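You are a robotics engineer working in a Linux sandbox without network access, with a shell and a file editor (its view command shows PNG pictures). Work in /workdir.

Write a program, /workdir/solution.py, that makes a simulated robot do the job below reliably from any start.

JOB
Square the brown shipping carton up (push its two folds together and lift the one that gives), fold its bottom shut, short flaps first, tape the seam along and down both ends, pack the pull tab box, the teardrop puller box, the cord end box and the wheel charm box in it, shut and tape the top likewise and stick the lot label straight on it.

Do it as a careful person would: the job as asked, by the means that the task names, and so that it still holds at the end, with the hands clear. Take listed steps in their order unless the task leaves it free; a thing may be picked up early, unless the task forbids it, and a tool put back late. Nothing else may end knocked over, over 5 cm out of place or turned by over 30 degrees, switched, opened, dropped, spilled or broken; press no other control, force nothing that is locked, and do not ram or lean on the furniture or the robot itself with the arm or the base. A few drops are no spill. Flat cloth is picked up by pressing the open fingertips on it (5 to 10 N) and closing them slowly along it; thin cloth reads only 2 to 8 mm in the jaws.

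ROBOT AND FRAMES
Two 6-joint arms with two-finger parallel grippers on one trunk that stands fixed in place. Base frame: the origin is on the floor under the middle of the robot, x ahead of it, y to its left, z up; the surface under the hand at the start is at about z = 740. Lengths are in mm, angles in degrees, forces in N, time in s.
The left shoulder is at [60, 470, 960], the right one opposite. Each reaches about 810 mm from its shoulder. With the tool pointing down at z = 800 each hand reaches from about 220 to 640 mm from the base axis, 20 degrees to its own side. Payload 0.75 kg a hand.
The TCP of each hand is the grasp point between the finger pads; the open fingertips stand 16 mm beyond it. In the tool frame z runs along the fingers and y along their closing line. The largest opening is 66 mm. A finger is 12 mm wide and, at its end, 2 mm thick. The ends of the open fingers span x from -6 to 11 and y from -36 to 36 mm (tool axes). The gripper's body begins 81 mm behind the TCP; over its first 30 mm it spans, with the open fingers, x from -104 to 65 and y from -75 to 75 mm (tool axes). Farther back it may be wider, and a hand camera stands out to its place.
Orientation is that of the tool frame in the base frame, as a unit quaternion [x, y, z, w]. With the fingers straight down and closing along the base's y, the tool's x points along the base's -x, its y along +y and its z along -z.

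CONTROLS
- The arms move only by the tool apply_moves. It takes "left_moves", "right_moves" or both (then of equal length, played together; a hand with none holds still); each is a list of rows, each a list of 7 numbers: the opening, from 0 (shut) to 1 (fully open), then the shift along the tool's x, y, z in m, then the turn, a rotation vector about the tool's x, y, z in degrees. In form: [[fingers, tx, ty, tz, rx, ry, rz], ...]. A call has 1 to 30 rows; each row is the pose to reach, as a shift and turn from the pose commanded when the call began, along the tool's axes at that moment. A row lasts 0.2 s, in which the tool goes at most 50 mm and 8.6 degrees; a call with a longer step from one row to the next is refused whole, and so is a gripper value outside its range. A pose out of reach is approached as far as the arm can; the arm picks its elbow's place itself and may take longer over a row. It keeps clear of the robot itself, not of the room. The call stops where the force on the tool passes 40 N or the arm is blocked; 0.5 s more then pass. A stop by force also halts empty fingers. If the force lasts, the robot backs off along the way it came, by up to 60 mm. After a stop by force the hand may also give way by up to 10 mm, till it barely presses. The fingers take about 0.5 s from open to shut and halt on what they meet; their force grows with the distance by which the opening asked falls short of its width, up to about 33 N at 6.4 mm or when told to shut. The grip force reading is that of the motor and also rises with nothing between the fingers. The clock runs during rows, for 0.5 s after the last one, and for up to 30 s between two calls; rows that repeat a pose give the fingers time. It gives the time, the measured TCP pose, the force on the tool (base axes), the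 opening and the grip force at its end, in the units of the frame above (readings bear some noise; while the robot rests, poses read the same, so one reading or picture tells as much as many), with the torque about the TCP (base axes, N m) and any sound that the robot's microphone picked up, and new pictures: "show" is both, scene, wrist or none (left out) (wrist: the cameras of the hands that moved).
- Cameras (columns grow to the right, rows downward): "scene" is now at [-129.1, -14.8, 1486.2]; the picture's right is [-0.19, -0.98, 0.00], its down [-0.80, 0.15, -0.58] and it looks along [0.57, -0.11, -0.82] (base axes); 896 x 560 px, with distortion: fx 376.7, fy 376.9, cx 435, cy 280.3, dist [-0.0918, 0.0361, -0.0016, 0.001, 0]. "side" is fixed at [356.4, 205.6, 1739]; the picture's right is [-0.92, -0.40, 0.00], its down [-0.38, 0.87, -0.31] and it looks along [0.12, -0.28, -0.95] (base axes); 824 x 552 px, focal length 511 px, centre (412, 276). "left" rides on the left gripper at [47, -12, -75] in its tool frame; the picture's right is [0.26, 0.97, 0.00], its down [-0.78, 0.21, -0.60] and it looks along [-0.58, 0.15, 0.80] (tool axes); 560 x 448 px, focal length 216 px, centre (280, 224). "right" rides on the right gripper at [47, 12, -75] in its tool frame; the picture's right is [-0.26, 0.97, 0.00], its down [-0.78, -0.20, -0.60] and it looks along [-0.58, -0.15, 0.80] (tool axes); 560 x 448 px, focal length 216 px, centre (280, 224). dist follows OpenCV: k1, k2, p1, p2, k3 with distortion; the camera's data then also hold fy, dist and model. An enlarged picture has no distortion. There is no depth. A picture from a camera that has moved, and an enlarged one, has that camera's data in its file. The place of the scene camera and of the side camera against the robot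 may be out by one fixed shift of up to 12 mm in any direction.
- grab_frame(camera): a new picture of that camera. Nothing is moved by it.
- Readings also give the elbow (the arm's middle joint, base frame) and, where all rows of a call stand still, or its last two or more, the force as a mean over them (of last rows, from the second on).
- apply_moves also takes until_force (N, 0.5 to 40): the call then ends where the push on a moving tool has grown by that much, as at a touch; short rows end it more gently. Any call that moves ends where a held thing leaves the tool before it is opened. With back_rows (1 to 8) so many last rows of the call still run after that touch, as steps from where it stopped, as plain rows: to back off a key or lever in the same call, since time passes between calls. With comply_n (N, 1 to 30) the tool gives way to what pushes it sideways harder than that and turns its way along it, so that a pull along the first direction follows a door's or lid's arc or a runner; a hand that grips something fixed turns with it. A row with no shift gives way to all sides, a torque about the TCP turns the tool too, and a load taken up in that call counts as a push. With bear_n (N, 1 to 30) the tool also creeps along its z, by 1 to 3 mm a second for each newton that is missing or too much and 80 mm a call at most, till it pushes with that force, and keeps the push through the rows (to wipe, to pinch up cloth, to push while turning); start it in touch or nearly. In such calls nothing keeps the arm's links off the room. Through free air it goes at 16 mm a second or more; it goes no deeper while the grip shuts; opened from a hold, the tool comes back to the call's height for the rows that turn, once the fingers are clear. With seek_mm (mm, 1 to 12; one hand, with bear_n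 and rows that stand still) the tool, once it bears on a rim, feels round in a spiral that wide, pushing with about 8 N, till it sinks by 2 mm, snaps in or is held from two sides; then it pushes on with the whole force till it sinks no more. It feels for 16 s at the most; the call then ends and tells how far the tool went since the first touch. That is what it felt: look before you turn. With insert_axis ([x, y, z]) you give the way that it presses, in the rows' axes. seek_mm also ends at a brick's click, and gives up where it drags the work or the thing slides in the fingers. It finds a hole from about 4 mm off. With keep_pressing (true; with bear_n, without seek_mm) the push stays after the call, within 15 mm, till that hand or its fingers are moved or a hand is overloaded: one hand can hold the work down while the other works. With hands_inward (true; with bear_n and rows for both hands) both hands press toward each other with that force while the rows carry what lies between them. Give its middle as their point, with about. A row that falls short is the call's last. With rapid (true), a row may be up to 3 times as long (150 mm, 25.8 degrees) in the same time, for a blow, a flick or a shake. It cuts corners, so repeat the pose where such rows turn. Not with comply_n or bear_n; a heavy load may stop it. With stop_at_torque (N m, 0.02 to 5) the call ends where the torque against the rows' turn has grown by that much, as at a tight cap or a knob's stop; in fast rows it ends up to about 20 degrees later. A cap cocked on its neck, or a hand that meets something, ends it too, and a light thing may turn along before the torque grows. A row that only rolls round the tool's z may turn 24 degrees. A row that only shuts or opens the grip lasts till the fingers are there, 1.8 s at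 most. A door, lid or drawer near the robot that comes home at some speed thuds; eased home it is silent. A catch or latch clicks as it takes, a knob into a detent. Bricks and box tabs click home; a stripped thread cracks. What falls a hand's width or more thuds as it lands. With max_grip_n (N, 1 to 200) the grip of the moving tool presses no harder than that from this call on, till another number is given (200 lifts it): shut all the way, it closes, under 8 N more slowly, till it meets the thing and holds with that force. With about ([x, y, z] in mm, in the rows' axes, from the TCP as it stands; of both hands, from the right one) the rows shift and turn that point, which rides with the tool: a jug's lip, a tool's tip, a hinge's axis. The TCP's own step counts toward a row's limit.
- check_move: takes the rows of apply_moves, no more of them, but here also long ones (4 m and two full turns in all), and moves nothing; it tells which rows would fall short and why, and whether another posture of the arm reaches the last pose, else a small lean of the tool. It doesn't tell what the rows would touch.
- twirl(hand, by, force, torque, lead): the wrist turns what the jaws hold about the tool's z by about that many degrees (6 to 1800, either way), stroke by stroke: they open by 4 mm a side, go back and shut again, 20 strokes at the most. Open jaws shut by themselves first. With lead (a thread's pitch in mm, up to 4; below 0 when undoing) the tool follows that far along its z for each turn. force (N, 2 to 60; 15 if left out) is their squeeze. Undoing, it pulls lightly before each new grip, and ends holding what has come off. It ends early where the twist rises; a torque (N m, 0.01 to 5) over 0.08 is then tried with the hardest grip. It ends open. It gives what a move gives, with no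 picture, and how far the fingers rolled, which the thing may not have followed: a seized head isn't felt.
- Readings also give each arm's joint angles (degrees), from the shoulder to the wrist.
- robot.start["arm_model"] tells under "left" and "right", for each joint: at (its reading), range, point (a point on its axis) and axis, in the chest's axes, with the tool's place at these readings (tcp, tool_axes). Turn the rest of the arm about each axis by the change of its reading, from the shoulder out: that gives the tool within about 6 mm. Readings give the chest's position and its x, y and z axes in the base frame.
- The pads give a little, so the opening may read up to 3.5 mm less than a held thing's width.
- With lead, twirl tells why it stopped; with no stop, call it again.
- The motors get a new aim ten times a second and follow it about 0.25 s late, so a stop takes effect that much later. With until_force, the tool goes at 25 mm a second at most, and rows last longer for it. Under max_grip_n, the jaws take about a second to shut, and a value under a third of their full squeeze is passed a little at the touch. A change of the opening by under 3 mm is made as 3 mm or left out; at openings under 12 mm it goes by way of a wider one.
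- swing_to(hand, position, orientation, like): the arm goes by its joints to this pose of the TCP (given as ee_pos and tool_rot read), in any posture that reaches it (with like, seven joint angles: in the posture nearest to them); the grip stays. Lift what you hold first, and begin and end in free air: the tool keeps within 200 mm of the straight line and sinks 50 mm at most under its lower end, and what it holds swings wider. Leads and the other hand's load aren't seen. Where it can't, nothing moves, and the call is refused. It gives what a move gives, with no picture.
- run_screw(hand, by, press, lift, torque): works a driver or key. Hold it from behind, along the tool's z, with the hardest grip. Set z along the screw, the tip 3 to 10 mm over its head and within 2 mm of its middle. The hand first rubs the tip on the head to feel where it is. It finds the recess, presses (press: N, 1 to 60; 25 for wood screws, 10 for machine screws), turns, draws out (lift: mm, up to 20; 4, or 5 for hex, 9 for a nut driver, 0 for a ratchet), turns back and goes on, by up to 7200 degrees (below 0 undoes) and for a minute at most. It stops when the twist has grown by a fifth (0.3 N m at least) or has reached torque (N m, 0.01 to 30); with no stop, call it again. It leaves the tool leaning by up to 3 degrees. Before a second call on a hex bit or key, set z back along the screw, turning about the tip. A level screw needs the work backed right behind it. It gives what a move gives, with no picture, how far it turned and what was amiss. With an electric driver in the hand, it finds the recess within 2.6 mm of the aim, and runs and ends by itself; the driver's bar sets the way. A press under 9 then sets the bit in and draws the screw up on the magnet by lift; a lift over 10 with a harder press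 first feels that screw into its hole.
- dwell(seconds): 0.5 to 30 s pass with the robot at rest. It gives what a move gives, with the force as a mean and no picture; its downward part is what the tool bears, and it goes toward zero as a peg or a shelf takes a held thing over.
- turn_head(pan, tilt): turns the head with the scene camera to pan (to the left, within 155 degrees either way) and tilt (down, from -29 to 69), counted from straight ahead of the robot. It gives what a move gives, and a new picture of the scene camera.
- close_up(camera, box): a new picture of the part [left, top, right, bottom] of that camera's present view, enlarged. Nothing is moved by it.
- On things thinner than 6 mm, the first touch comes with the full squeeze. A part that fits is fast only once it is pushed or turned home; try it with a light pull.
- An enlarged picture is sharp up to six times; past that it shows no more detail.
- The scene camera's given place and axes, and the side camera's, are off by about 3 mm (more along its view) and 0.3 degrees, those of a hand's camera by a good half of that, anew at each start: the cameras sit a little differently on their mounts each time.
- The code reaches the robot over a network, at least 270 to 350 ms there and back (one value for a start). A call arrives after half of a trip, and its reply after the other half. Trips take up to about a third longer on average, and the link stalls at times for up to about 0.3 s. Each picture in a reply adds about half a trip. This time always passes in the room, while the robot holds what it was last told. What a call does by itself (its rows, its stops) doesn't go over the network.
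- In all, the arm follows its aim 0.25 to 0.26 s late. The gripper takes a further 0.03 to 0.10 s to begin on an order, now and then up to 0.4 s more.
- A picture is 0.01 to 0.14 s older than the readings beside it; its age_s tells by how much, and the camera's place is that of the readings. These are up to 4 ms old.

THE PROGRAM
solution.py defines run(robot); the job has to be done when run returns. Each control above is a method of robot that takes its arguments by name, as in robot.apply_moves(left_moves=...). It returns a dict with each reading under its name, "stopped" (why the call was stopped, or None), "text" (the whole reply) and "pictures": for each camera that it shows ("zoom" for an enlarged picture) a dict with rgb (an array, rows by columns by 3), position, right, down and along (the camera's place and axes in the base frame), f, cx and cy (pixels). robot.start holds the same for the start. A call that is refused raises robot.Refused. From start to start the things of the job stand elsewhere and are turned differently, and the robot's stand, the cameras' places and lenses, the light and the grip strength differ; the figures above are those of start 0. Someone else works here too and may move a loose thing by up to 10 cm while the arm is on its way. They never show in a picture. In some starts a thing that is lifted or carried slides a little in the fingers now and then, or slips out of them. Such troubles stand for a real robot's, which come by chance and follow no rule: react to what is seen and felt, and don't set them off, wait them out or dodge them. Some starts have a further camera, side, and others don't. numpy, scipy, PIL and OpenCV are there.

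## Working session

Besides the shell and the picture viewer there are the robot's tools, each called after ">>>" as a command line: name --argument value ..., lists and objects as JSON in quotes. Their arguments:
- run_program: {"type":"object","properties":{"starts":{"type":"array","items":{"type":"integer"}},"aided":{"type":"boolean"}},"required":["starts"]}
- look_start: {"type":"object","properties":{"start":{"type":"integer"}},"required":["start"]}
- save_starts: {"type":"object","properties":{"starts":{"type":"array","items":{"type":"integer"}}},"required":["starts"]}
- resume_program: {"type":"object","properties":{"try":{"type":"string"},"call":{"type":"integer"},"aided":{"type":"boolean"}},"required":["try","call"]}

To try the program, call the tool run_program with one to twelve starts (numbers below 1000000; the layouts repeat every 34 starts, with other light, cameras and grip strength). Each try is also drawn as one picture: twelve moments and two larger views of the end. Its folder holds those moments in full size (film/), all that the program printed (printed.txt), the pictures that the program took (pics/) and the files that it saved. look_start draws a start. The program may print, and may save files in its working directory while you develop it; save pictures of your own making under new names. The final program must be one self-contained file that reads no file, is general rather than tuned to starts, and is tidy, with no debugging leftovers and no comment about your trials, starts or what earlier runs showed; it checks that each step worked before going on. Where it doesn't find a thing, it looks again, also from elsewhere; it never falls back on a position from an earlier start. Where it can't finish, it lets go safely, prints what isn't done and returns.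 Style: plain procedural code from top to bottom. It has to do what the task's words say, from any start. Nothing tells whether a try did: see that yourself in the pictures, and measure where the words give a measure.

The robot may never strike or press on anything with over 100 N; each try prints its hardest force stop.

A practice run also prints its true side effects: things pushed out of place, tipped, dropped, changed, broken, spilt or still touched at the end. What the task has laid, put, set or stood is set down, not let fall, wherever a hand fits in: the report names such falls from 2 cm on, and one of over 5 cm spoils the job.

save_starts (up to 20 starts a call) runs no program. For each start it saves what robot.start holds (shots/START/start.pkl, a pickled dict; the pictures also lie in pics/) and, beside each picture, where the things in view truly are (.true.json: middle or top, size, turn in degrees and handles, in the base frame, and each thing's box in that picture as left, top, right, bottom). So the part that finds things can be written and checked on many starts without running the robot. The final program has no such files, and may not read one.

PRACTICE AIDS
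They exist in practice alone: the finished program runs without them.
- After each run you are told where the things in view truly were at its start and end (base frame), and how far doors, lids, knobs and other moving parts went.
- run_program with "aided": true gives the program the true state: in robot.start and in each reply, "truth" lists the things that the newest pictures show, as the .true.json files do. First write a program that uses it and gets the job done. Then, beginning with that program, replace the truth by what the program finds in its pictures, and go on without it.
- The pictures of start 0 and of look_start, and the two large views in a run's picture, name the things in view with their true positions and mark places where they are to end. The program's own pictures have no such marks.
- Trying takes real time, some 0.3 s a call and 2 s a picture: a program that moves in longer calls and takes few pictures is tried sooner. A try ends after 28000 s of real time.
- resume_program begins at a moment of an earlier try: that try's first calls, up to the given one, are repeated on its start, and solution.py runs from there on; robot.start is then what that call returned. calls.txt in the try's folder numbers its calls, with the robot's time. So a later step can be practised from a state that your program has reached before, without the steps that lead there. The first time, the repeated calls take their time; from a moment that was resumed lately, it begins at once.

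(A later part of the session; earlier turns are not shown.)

```bash
cd /workdir && ls dev && wc -l dev/core.py dev/vision.py dev/find.py dev/steps.py dev/prep.py dev/m1.py dev/dbg.py
```

```text
_state.py
c1.py
c2.py
cal1.py
core.py
dbg.py
dry.py
e1.py
e10.py
e11.py
e12.py
e13.py
e14.py
e15.py
e16.py
e17.py
e18.py
e19.py
e2.py
e20.py
e21.py
e22.py
e23.py
e24.py
e25.py
e26.py
e27.py
e28.py
e29.py
e3.py
e30.py
e31.py
e32.py
e33.py
e34.py
e35.py
e4.py
e5.py
e6.py
e7.py
e8.py
e9.py
find.py
fitk.py
fric.py
kin.py
lay.py
layouts.pkl
lib0.py
m1.py
mont.py
off.py
offl.py
ol.py
prep.py
rect.py
srch.py
srch2.py
srch3.py
steps.py
sweep.py
t1.py
t2.py
t3.py
t4.py
t5.py
t6.py
t7.py
tp.py
vision.py
vision0.py
  336 dev/core.py
  166 dev/vision.py
  234 dev/find.py
  227 dev/steps.py
  316 dev/prep.py
   14 dev/m1.py
  147 dev/dbg.py
 1440 total
```

```bash
cd /workdir && cat dev/core.py dev/dbg.py
```

```text
import re
from functools import partial

import numpy as np
import cv2
from scipy.spatial.transform import Rotation

HANDS = ('left', 'right')
JOINTS = [0, 1, 3, 4, 5, 6]
TABLE = 740.0

# Joint servos: stiffness (N m / rad), droop under the arm's weight (deg / N m), friction band (deg).
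STIFFNESS = np.array([65, 265, 230, 10, 37, 10.0])
DROOP = np.array([0, .11, .11, .35, .15, 0])
FRICTION = np.array([.13, .25, .48, .2, .25, .24])
FRICTION_PER_LOAD = np.array([0, .055, 0, .1, .1, 0])

bot = None
arm = {}
latest = {}


class Trouble(Exception):
    """A step did not go as planned."""


# ---------------------------------------------------------------- geometry

def vec(*a):
    return np.array(a if len(a) > 1 else a[0], float)


def unit(v):
    return vec(v) / np.linalg.norm(v)


def rot(v):
    return Rotation.from_rotvec(np.radians(vec(v))).as_matrix()


def rotvec(R):
    return np.degrees(Rotation.from_matrix(R).as_rotvec())


def rx(a):
    return rot([a, 0, 0])


def ry(a):
    return rot([0, a, 0])


def rz(a):
    return vec([cosd(a), -sind(a), 0], [sind(a), cosd(a), 0], [0, 0, 1])


def axes(z, y):
    """Tool orientation with the fingers along z and the closing line nearest to y."""
    z = unit(z)
    y = unit(vec(y) - z * (vec(y) @ z))
    return np.column_stack([np.cross(y, z), y, z])


def sind(a):
    return np.sin(np.radians(a))


def cosd(a):
    return np.cos(np.radians(a))


DOWN = axes([0, 0, -1], [0, 1, 0])
UP = vec(0, 0, 1)


# ---------------------------------------------------------------- arms

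def forward(h, q):
    """Tool place, tool axes, and the joints' points and axes at these true joint angles."""
    a = arm[h]
    R, t, points, lines = np.eye(3), a['chest'].copy(), [], []
    for c, u, K, angle in zip(a['points'], a['axes'], a['cross'], np.radians(q - a['zero'])):
        points.append(R @ c + t)
        lines.append(R @ u)
        Q = np.eye(3) + np.sin(angle) * K + (1 - np.cos(angle)) * K @ K
        t = t + R @ (c - Q @ c)
        R = R @ Q
    return R @ a['tcp'] + t, R @ a['tool'], vec(points), vec(lines)


def joint_step(state, p, R):
    """Joint change (deg) that takes the arm from this state toward a pose, and how far off it is."""
    p0, R0, points, lines = state
    miss = np.r_[p - p0, np.radians(rotvec(R @ R0.T)) * 200]
    J = np.vstack([np.cross(lines, p0 - points).T, lines.T * 200])
    return np.degrees(J.T @ np.linalg.solve(J @ J.T + 30 * np.eye(6), miss)), np.linalg.norm(miss)


def inverse(h, p, R, q):
    for _ in range(25):
        step, miss = joint_step(forward(h, q), p, R)
        if miss < .1:
            break
        q = np.clip(q + step * min(1, 15 / np.abs(step).max()), *arm[h]['range'])
    return q, miss


def posture(h, p, R):
    """Joint angles for a tool pose, with the wrist bent the usual way."""
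    wrist = p - 200 * R[:, 2] - arm[h]['shoulder']
    waist = np.degrees(np.arctan2(wrist[1], wrist[0])) * arm[h]['axes'][0][2]
    found = [inverse(h, p, R, vec(waist, 15, 90, forearm, 60, roll)) for forearm in (0, -100, 100) for roll in (0, -120, 120)]
    return min(found, key=lambda f: max(f[1], .5) + 5 * (f[0][4] < 0))[0]


def weight_torque(p, R, points, lines):
    torque = np.cross(lines, p - 120 * R[:, 2] - points)[:, 2] * .012
    torque[:3] += np.cross(lines, (points[2] + points[4]) / 2 - points)[:3, 2] * .01
    torque[1] += np.cross(lines[1], points[2] - points[1])[2] * .008
    return torque


def command_for(h, p, R, push):
    """The pose to command so that the soft arm gets to (p, R) and pushes there with that force."""
    a = arm[h]
    q, _ = inverse(h, p, R, a['q'])
    a['side'] = np.clip(a['side'] + (q - a['q']) / .08, -1, 1)
    a['trim'] *= np.exp(-np.abs(q - a['q']).max() / 40)
    a['q'] = q
    p0, R0, points, lines = forward(h, q)
    weight = weight_torque(p0, R0, points, lines)
    torque = np.cross(lines, p0 + R0 @ a['contact'] - points) @ push / 1000
    torque += np.cross(lines, p0 + R0 @ a['load_at'] - points)[:, 2] * a['load'] / 1000
    lead = DROOP * weight + a['side'] * (FRICTION + FRICTION_PER_LOAD * np.abs(weight))
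    p1, R1, _, _ = forward(h, q - a['offset'] + lead + a['trim'] + np.degrees(torque / STIFFNESS))
    return p + p1 - p0 - a['shift'], R1 @ R0.T @ R


def take_readings(reply):
    """Notes a reply; the hands' poses are corrected by the joints' offsets and the arm's shift."""
    latest.clear()
    latest.update(reply)
    for h in HANDS:
        a = arm[h]
        a['read'] = vec(reply[h + '_ee_pos']), Rotation.from_quat(reply[h + '_tool_rot']).as_matrix()
        q = vec(reply[h + '_joint angles'])[JOINTS]
        (p0, R0, _, _), (p1, R1, _, _) = forward(h, q), forward(h, q + a['offset'])
        a.update(at=a['read'][0] + p1 - p0 + a['shift'], facing=R1 @ R0.T @ a['read'][1], angles=q + a['offset'],
                 force=vec(reply[h + '_wrist_force']), width=reply[h + '_gripper_width'])
    return reply


def adopt(h):
    """Plan on from where the hand is read to be."""
    a = arm[h]
    a.update(p=a['at'].copy(), R=a['facing'].copy(), q=a['angles'].copy(), push=np.zeros(3),
             side=np.zeros(6), trim=np.zeros(6))


def restart(h):
    """Commands the pose where the hand is, so that the commanded pose is known again."""
    a = arm[h]
    adopt(h)
    p, R = command_for(h, a['p'], a['R'], a['push'])
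    take_readings(bot.swing_to(hand=h, position=p.tolist(), orientation=Rotation.from_matrix(R).as_quat().tolist(),
                               like=list(map(float, latest[h + '_joint angles']))))
    a['sent'] = a['read'] if latest['stopped'] else (p, R)


def start_arms(robot):
    global bot
    bot = robot
    for h in HANDS:
        m = robot.start['arm_model'][h]
        pick = lambda key: vec([m[key][j] for j in JOINTS])
        lines = vec([unit(u) for u in pick('axis')])
        arm[h] = dict(chest=vec(robot.start['chest position']), points=pick('point'), axes=lines, zero=pick('at'),
                      cross=[np.cross(np.eye(3), u) for u in lines], range=pick('range').T, tcp=vec(m['tcp']),
                      tool=vec(m['tool_axes']).T, contact=vec(2.5, 0, 16), load=0.0, load_at=np.zeros(3),
                      offset=np.zeros(6), shift=np.zeros(3), holds=None, g=min(1.0, robot.start[h + '_gripper_width'] / 66))
        arm[h]['shoulder'] = arm[h]['chest'] + arm[h]['points'][1]
    take_readings(robot.start)


def to(p=None, R=None, g=None, push=None):
    """A way point: place of the hand's contact point, orientation, opening and push. None keeps each as it is."""
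    return p, R, g, push


def via(h, p, R, g=None):
    """Way points for a straight line on which the hand turns as its joints like best."""
    a = arm[h]
    start, turn = aim(h), posture(h, vec(p) - R @ a['contact'], R) - a['q']
    parts = int(max(np.abs(turn).max() / 15, np.linalg.norm(p - start) / 45)) + 1
    return [to(start + (p - start) * f, forward(h, a['q'] + turn * f)[1], g) for f in np.arange(1, parts) / parts] + [to(p, R, g)]


def aim(h):
    """Where the hand's contact point is meant to be."""
    return arm[h]['p'] + arm[h]['R'] @ arm[h]['contact']


def point(h):
    """Where the hand's contact point is read to be."""
    return arm[h]['at'] + arm[h]['facing'] @ arm[h]['contact']


def send(rows, **options):
    """Plays rows of commanded poses, {hand: [(p, R, g)]}. A flap that leaves the jaws does not end them."""
    fine = {h: [] for h in rows}
    before = {h: arm[h]['sent'] for h in rows}
    for i in range(len(next(iter(rows.values())))):
        parts = int(max(max(np.linalg.norm(rows[h][i][0] - before[h][0]) / 48,
                            np.linalg.norm(rotvec(before[h][1].T @ rows[h][i][1])) / 8.4) for h in rows)) + 1
        for h in rows:
            (p0, R0), (p, R, g) = before[h], rows[h][i]
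            fine[h] += [(p0 + (p - p0) * k / parts, R0 @ rot(rotvec(R0.T @ R) * k / parts), g) for k in range(1, parts + 1)]
            before[h] = p, R
    count = len(next(iter(fine.values())))
    for i in range(0, count, 30):
        moves = {}
        for h in fine:
            p0, R0 = arm[h]['sent']
            moves[h + '_moves'] = [list(map(float, np.r_[g, R0.T @ (p - p0) / 1000, rotvec(R0.T @ R)]))
                                   for p, R, g in fine[h][i:i + 30]]
            arm[h]['sent'] = fine[h][min(i + 30, count) - 1][:2]
        why = take_readings(bot.apply_moves(**moves, **options))['stopped']
        if not why and 'out of reach' not in latest['text']:
            continue
        plans = {h: dict(arm[h]) for h in HANDS}
        for h in HANDS:
            restart(h)
        row = re.search(r'row (\d+)', why or '')
        if not (row and 'left the tool' in why) or any(arm[h]['holds'] and h + ' hand' in why for h in HANDS):
            raise Trouble(why or 'a pose was out of reach')
        done = i + int(row.group(1)) - 1
        rest = {h: fine[h][done:] if h in fine else [plans[h]['sent'] + (plans[h]['g'],)] * (count - done) for h in HANDS}
        for h in HANDS:
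            arm[h].update({key: plans[h][key] for key in ('p', 'R', 'q', 'push', 'side', 'trim')})
        return send(rest, **options)


def move(left=None, right=None, step=35, turn=7, **options):
    """Takes the hands through their way points, leg by leg together; step and turn are per row."""
    ways = {h: w if isinstance(w, list) else [w] for h, w in zip(HANDS, (left, right)) if w is not None}
    rows = {h: [] for h in ways}
    for i in range(max(map(len, ways.values()))):
        legs, count = {}, 1
        for h in ways:
            a = arm[h]
            p, R, g, push = ways[h][i] if i < len(ways[h]) else to()
            shift = np.zeros(3) if p is None else vec(p) - aim(h)
            spin = np.zeros(3) if R is None else rotvec(a['R'].T @ R)
            more = np.zeros(3) if push is None else vec(push) - a['push']
            a['g'] = a['g'] if g is None else g
            legs[h] = aim(h), shift, a['R'], spin, a['push'], more
            count = max(count, np.linalg.norm(shift) / step, np.linalg.norm(spin) / turn, np.linalg.norm(more) / 4)
        count = int(np.ceil(count - 1e-6))
        for h, (p, shift, R, spin, push, more) in legs.items():
            a = arm[h]
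            for f in np.arange(1, count + 1) / count:
                a['R'] = R @ rot(spin * f)
                a['p'] = p + shift * f - a['R'] @ a['contact']
                a['push'] = push + more * f
                rows[h].append(command_for(h, a['p'], a['R'], a['push']) + (a['g'],))
    return send(rows, **options)


def go(h, ways, **options):
    return move(**{h: ways}, **options)


def settle(*hands, within=1.0, tries=3):
    """Trims the commands of free hands until the readings agree with the plan."""
    for _ in range(tries):
        off = [h for h in hands if np.linalg.norm(point(h) - aim(h)) > within]
        if not off:
            break
        for h in off:
            a = arm[h]
            p, R, points, lines = forward(h, a['angles'])
            miss, _ = joint_step((a['at'], a['facing'], points, lines), a['p'], a['R'])
            way = np.where(np.abs(miss) > .05, np.sign(miss), a['side'])
            a['trim'] += np.clip(miss * np.where(way * a['side'] > .5, 1, .4), -3, 3)
            a['side'] = way
        move(**{h: [to(), to()] for h in off})


def give(h, direction):
    """Millimetres that the hand's contact point yields per newton along a direction."""
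    p, R, points, lines = forward(h, arm[h]['q'])
    lever = np.cross(lines, p + R @ arm[h]['contact'] - points) @ direction
    return np.sum(lever ** 2 / STIFFNESS) / 1000


def feel(ways, reach=40, hold=3, firm=4.5):
    """Steps the hands on, {hand: direction}, until each meets something; it then rests there with a light push."""
    todo, gone, free = list(ways), dict.fromkeys(ways, 0), {}
    while todo and min(gone[h] for h in todo) < reach:
        steps = {h: np.clip(6 * give(h, ways[h]), 3, 8) for h in todo}
        move(**{h: to(aim(h) + steps[h] * ways[h]) for h in todo}, step=8)
        for h in list(todo):
            gone[h] += steps[h]
            force = -arm[h]['force'] @ ways[h]
            free[h] = min(free.get(h, 7), force) if h in free else np.clip(force, 2, 7)
            lag = (aim(h) - point(h)) @ ways[h]
            if force > max(free[h], 2) + firm and lag > 0:
                todo.remove(h)
                arm[h]['p'] = arm[h]['p'] - lag * ways[h]
                arm[h]['q'] = inverse(h, arm[h]['p'], arm[h]['R'], arm[h]['q'])[0]
                arm[h]['push'] = hold * ways[h]
    move(**{h: to() for h in ways})
    return not todo


def let_go():
    """Ends all pushing and gripping, and draws both hands back and up."""
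    for h in HANDS:
        arm[h].update(holds=None, load=0.0)
    ways = {}
    for h in HANDS:
        back = aim(h) - 45 * arm[h]['R'][:, 2] + 10 * UP
        ways[h] = [to(push=[0, 0, 0], g=min(1, arm[h]['width'] / 66 + .2)), to(), to(), to(back), to(vec(*back[:2], max(back[2], 1000)))]
    move(**ways, step=20, max_grip_n=200)


def attempt(step, *arguments, tries=3):
    """Runs a step; where it goes wrong, lets go and runs it again."""
    for left in reversed(range(tries)):
        try:
            return step(*arguments)
        except Trouble as trouble:
            print(f'{step.__name__}: {trouble}')
            if not left:
                raise
            let_go()


# ---- debugging aids
import builtins, json
from PIL import Image
np.set_printoptions(precision=1, suppress=True, linewidth=200)
T = {}
MEM = {}; WARN=[0]
def print(*a):
    if bot is not None and hasattr(bot, 'apply_moves'): builtins.print(*a, file=open('out.txt', 'a'))
    else: builtins.print(*a)
def rep(h, tag='', J=0):
    a = arm[h]
    print(f"{tag} t={latest['time']:.0f} {h[0]} aim {aim(h)} err {point(h)-aim(h)} rot {rotvec(a['facing']@a['R'].T)} F {a['force']} w {a['width']}" + (f" J {a['angles']}" if J else ''))
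def dproj(c, P):
    d = np.atleast_2d(vec(P)) - c['position']; x = d@c['right']/(d@c['along']); y = d@c['down']/(d@c['along'])
    if c.get('dist') is not None:
        k1, k2, p1, p2, k3 = c['dist']; r2 = x*x+y*y; k = 1+r2*(k1+r2*(k2+r2*k3))
        x, y = x*k+2*p1*x*y+p2*(r2+2*x*x), y*k+p1*(r2+2*y*y)+2*p2*x*y
    return np.column_stack([c['cx']+c['f']*x, c['cy']+c.get('fy', c['f'])*y])
def dsave(p, name):
    Image.fromarray(p['rgb']).save(name+'.png')
    json.dump({k: (np.asarray(v).tolist()) for k, v in p.items() if k != 'rgb'}, open(name+'.json', 'w'))
def snap(cam, name, P=None, size=300):
    c = p = bot.grab_frame(camera=cam)['pictures'][cam]
    if P is not None:
        u, v = dproj(c, P)[0]; H, W = c['rgb'].shape[:2]; hw = min(W/2, c['f']*size/2/np.linalg.norm(vec(P)-c['position'])); hh = hw*H/W
        u = np.clip(u, hw, W-hw); v = np.clip(v, hh, H-hh)
        p = bot.close_up(camera=cam, box=[int(u-hw), int(v-hh), int(u+hw), int(v+hh)])['pictures']['zoom']
    dsave(p, name); return p
def tru(*names, cams=('scene', 'side')):
    T.clear()
    for c in cams:
        for t in bot.grab_frame(camera=c).get('truth') or []: T[t['name'].replace('brown shipping carton', 'C')] = t
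    for n, t in T.items():
        if any(k in n for k in names): print('   ', n, {k: v for k, v in t.items() if k in ('centre', 'top', 'yaw', 'tilt', 'now', 'foot_top_z')})
    return T
def angs(tag='', cams=('side',)):
    tru(cams=cams)
    print('  ', tag, ' '.join(f"{''.join(w[0] for w in n.split()[1:])}={t['now']:.0f}" for n, t in sorted(T.items()) if 'now' in t and abs(t['now']) > 1.5), '|', ' '.join(f"{n} {t.get('centre', t.get('top'))} y{t['yaw']} t{t.get('tilt')}" for n, t in T.items() if n in ('C', 'C inside')))
def flat_truth():
    t = tru()['C inside']; C = rz(t['yaw']+90); c = vec(t['top'][0], t['top'][1], 0)+C@vec(40, 0, 0)
    return C, (lambda x, y, z: c+C@vec(x, y, z))
OFF29={'left':[0.4,-0.5,0.3,-0.9,-0.25,-0.25],'right':[-1.4,-0.7,0.55,4.3,-0.8,1.3]}
def resume(robot):
    """after resume_program: needs state.pkl content pasted in STATE"""
    start_arms(robot)
    for h in HANDS: arm[h]['offset']=vec(STATE[h].get('offset',OFF29[h]))
    take_readings(robot.start)
    for h in HANDS:
        adopt(h); arm[h]['sent'] = arm[h]['read']
        for k, v in STATE[h].items():
            if k in('p','R','q') and 'offset' not in STATE[h]: continue
            arm[h][k] = (vec(v[0]), vec(v[1])) if k == 'sent' else vec(v) if isinstance(v, list) else v
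    for k, v in STATE.get('mem',{}).items(): MEM[k]=vec(v) if isinstance(v,list) else v
def mark(name):
    take_readings(bot.dwell(seconds=.5))
    st = {h: {k: ([x.tolist() for x in v] if k == 'sent' else np.asarray(v).tolist()) for k, v in arm[h].items() if k in ('p', 'R', 'q', 'push', 'side', 'trim', 'sent', 'g', 'contact', 'load', 'load_at', 'offset', 'holds')} for h in HANDS}
    st['time']=latest['time']; st['mem']={k:np.asarray(v).tolist() for k,v in MEM.items()}
    open('marks.txt', 'a').write(name+' '+json.dumps(st)+'\n')


def others(cams=('side','scene')):
    tru(cams=cams)
    for n,t in T.items():
        if not n.startswith('C ') and not n.endswith('box') and 'label' not in n and 'leaflet' not in n: print('     ',n,{k:v for k,v in t.items() if k not in('name','box')})
def gun_true(zguess):
    """true gun pose (origin, axes) from truth"""
    g=tru()['red tape gun']; c=vec(g['centre']); d=unit(vec(g['handles'][0])-c)
    u=unit(UP-d*(UP@d)); v=np.cross(d,u); al=np.clip(cosd(g['tilt'])/u[2],-1,1)
    z=max((al*u+s*np.sqrt(1-al*al)*v for s in(1,-1)),key=lambda z:z@zguess)
    a=np.degrees(np.arctan2(-17.5,-93.7)); x=rot(-a*z)@d
    return c,np.column_stack([x,np.cross(z,x),z])
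ROLLER=vec(141.5,-50.5,0)
def gun_calib():
    a=arm['right']; c,G=gun_true(-a['facing'][:,2])
    a['contact']=a['facing'].T@(c+G@ROLLER-a['at']); Q=(G@DOWN).T@a['facing']
    print('  gun roller in hand',a['contact'],'rot',rotvec(Q),'true roller',c+G@ROLLER); return Q
def carton_true():
    """centre and axes (x along length left->right wall, y front->back wall, z bottom->top) of the erected carton"""
    tru(); X=Z=None; pts=[]
    A=lambda n,k='axis': vec(T[n][k])
    print('   T',{n[2:]:(t.get('pivot'),t.get('axis'),t.get('now')) for n,t in T.items() if n.startswith('C ') and 'pivot' in t}, T.get('C'), T.get('C inside'))
def carton_pose(show=True):
    """true centre and axes of the squared carton: X toward the left wall, Y toward the back wall, Z toward its top"""
    tru(); rows=[];
    loc={'left bottom flap':(-112,0,-42),'right bottom flap':(112,0,-42),'left top flap':(-112,0,42),'right top flap':(112,0,42),'front bottom flap':(0,-76,-46),'back bottom flap':(0,77,-46),'front top flap':(0,-76,46),'back top flap':(0,77,46)}
    A=[];B=[]
    for n,l in loc.items():
        if 'C '+n in T: A.append(l); B.append(T['C '+n]['pivot'])
    for n,l in {'C':(0,-76,0),'C back wall':(0,77,0),'C left wall':(-112,0,0),'C right wall':(112,0,0)}.items():
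        if n in T: A.append(l); B.append(T[n]['centre'])
    A=vec(A)*[-1,1,1];B=vec(B); r,e=Rotation.align_vectors(B-B.mean(0),A-A.mean(0)); F=r.as_matrix(); c=B.mean(0)-F@A.mean(0)
    if show: builtins.print('   carton',c,'X',np.round(F[:,0],2).tolist(),'Z',np.round(F[:,2],2).tolist(),f'n{len(A)} e{e/len(A)**.5:.1f}',' '.join(f"{''.join(w[0] for w in n.split()[1:])}={t['now']:.0f}" for n, t in sorted(T.items()) if 'now' in t and abs(t['now']) > 1.5),file=open('out.txt','a'))
    return c,F
_take=take_readings
def take_readings(reply):
    for l in reply.get('text','').split('\n'):
        if l and not l.startswith(('time:','left_','right_','chest','head','left joints allow','right joints allow','picture','truth')) and 'stops so far' not in l: print('   >>',l[:260])
    return _take(reply)
_command_for=command_for
def command_for(h,p,R,push):
    r=_command_for(h,p,R,push); q=arm[h]['q']; lo,hi=arm[h]['range']
    if (q[2]<30 or (q-lo).min()<3 or (hi-q).min()<3) and latest['time']!=WARN[0]: WARN[0]=latest['time']; print('   !! limit',h,p,q)
    return r

def kframe(show=True):
    """work frame of the standing carton: s along the seam (leftward), c across (away), z true height"""
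    c,F=carton_pose(show); s=F[:,0]*np.sign(F[1,0]); s=unit([s[0],s[1],0]); K=np.column_stack([s,np.cross(s,UP),UP])
    return K,(lambda *v: vec(c[0],c[1],0)+K@vec(*v))
DRY=False; EXPECT=None
def expect(c,X,Z):
    global EXPECT
    EXPECT=vec(c),np.column_stack([unit(X),np.cross(unit(Z),unit(X)),unit(Z)])
def check(tag):
    if DRY: return
    c,F=carton_pose(False); K=np.column_stack([carton['s'],carton['c'],UP]); sx=F[:,0]*np.sign(F[:,0]@carton['s'])
    d=K.T@(c-carton['centre']); fl=' '.join(f"{''.join(w[0] for w in n.split()[1:])}={t['now']:.0f}" for n, t in sorted(T.items()) if 'now' in t and abs(t['now']) > 1.5 and n.split()[1:]!=['back','wall'])
    x=''
    if arm['right']['load']>2 and 'red tape gun' in T:
        g,G=gun_true(-arm['right']['facing'][:,2]); x=f"roller {K.T@(g+G@ROLLER-vec(c[0],c[1],0))} a {np.degrees(np.arctan2(-G[2,0],-G[:,0]@K[:,0])):.0f}"
    print(f"{tag:9s} t={latest['time']:.0f} d {d} yaw {np.degrees(np.arctan2(-sx[0],sx[1]))-carton['yaw']:.1f} tilt {np.degrees(np.arccos(np.abs(F[2]).max())):.0f} {fl} | L {K.T@(point('left')-aim('left'))} R {K.T@(point('right')-aim('right'))}",x)
    if tag in MARKS: MEM['centre']=carton['centre']; MEM['yaw']=carton['yaw']; mark(tag)
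MARKS=()
def see():
    c,F=carton_pose(False); sx=F[:,0]*np.sign(F[1,0]); return stand_at(c,np.degrees(np.arctan2(-sx[0],sx[1])))
def note(*a): print(f"[{latest['time']:.0f}]",*[np.round(x,1) if isinstance(x,(float,np.floating)) else np.round(vec(x),1) if isinstance(x,(list,tuple)) else x for x in a])
NV=[0]
def noteview(tag,view,mask,parts,pose,share):
    NV[0]+=1; name=f'{tag}{NV[0]:02d}'; note(name,pose,'share %.2f'%share); im=view['rgb'].copy(); e=rim(view,mask,parts)
    if len(e):
        for p,g in zip(e,gaps(view,e,parts)): cv2.circle(im,tuple(map(int,p)),2,(0,255,0) if abs(g)<2.5 else (255,0,255) if g>0 else (0,0,255),-1)
    Image.fromarray(im).save(name+'.png'); keepview(name,view)
def keepview(name,view):
    import pickle; pickle.dump({**{k:view[k] for k in('camera','position','axes','f','centre')},'png':cv2.imencode('.png',view['rgb'])[1],'truth':dict(view.get('truth',{}))},open(name+'.pkl','wb'))
def flat_report(tag,goal=None):
    if DRY: return
    tru(cams=('scene',)); t=T.get('C'); w=T['C left wall']['now'] if 'C left wall' in T else 180-T['C back wall']['now'] if 'C back wall' in T else None
    note(tag,'true',t and (t['centre'],t['yaw']+90,t.get('tilt')).__repr__(),'wall',w,'goal',goal,'L',point('left')-aim('left'),'R',point('right')-aim('right'))
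def box_report(tag,name,*poses):
    if DRY: return
    tru(cams=('left','scene')); t=T.get(name); a=arm['left']
    if not t: return note(tag,name,'unseen')
    x=[vec(*(p[:2]-t['centre'][:2]),upper_side(p[2]-t['yaw'])) for p in poses]
    if a['holds']: x+=['in hand',a['facing'].T@(vec(t['centre'])-point('left')),'tilt',t.get('tilt'),'w',a['width']]
    note(tag,name[:5],*x)
# ---- end of aids
```

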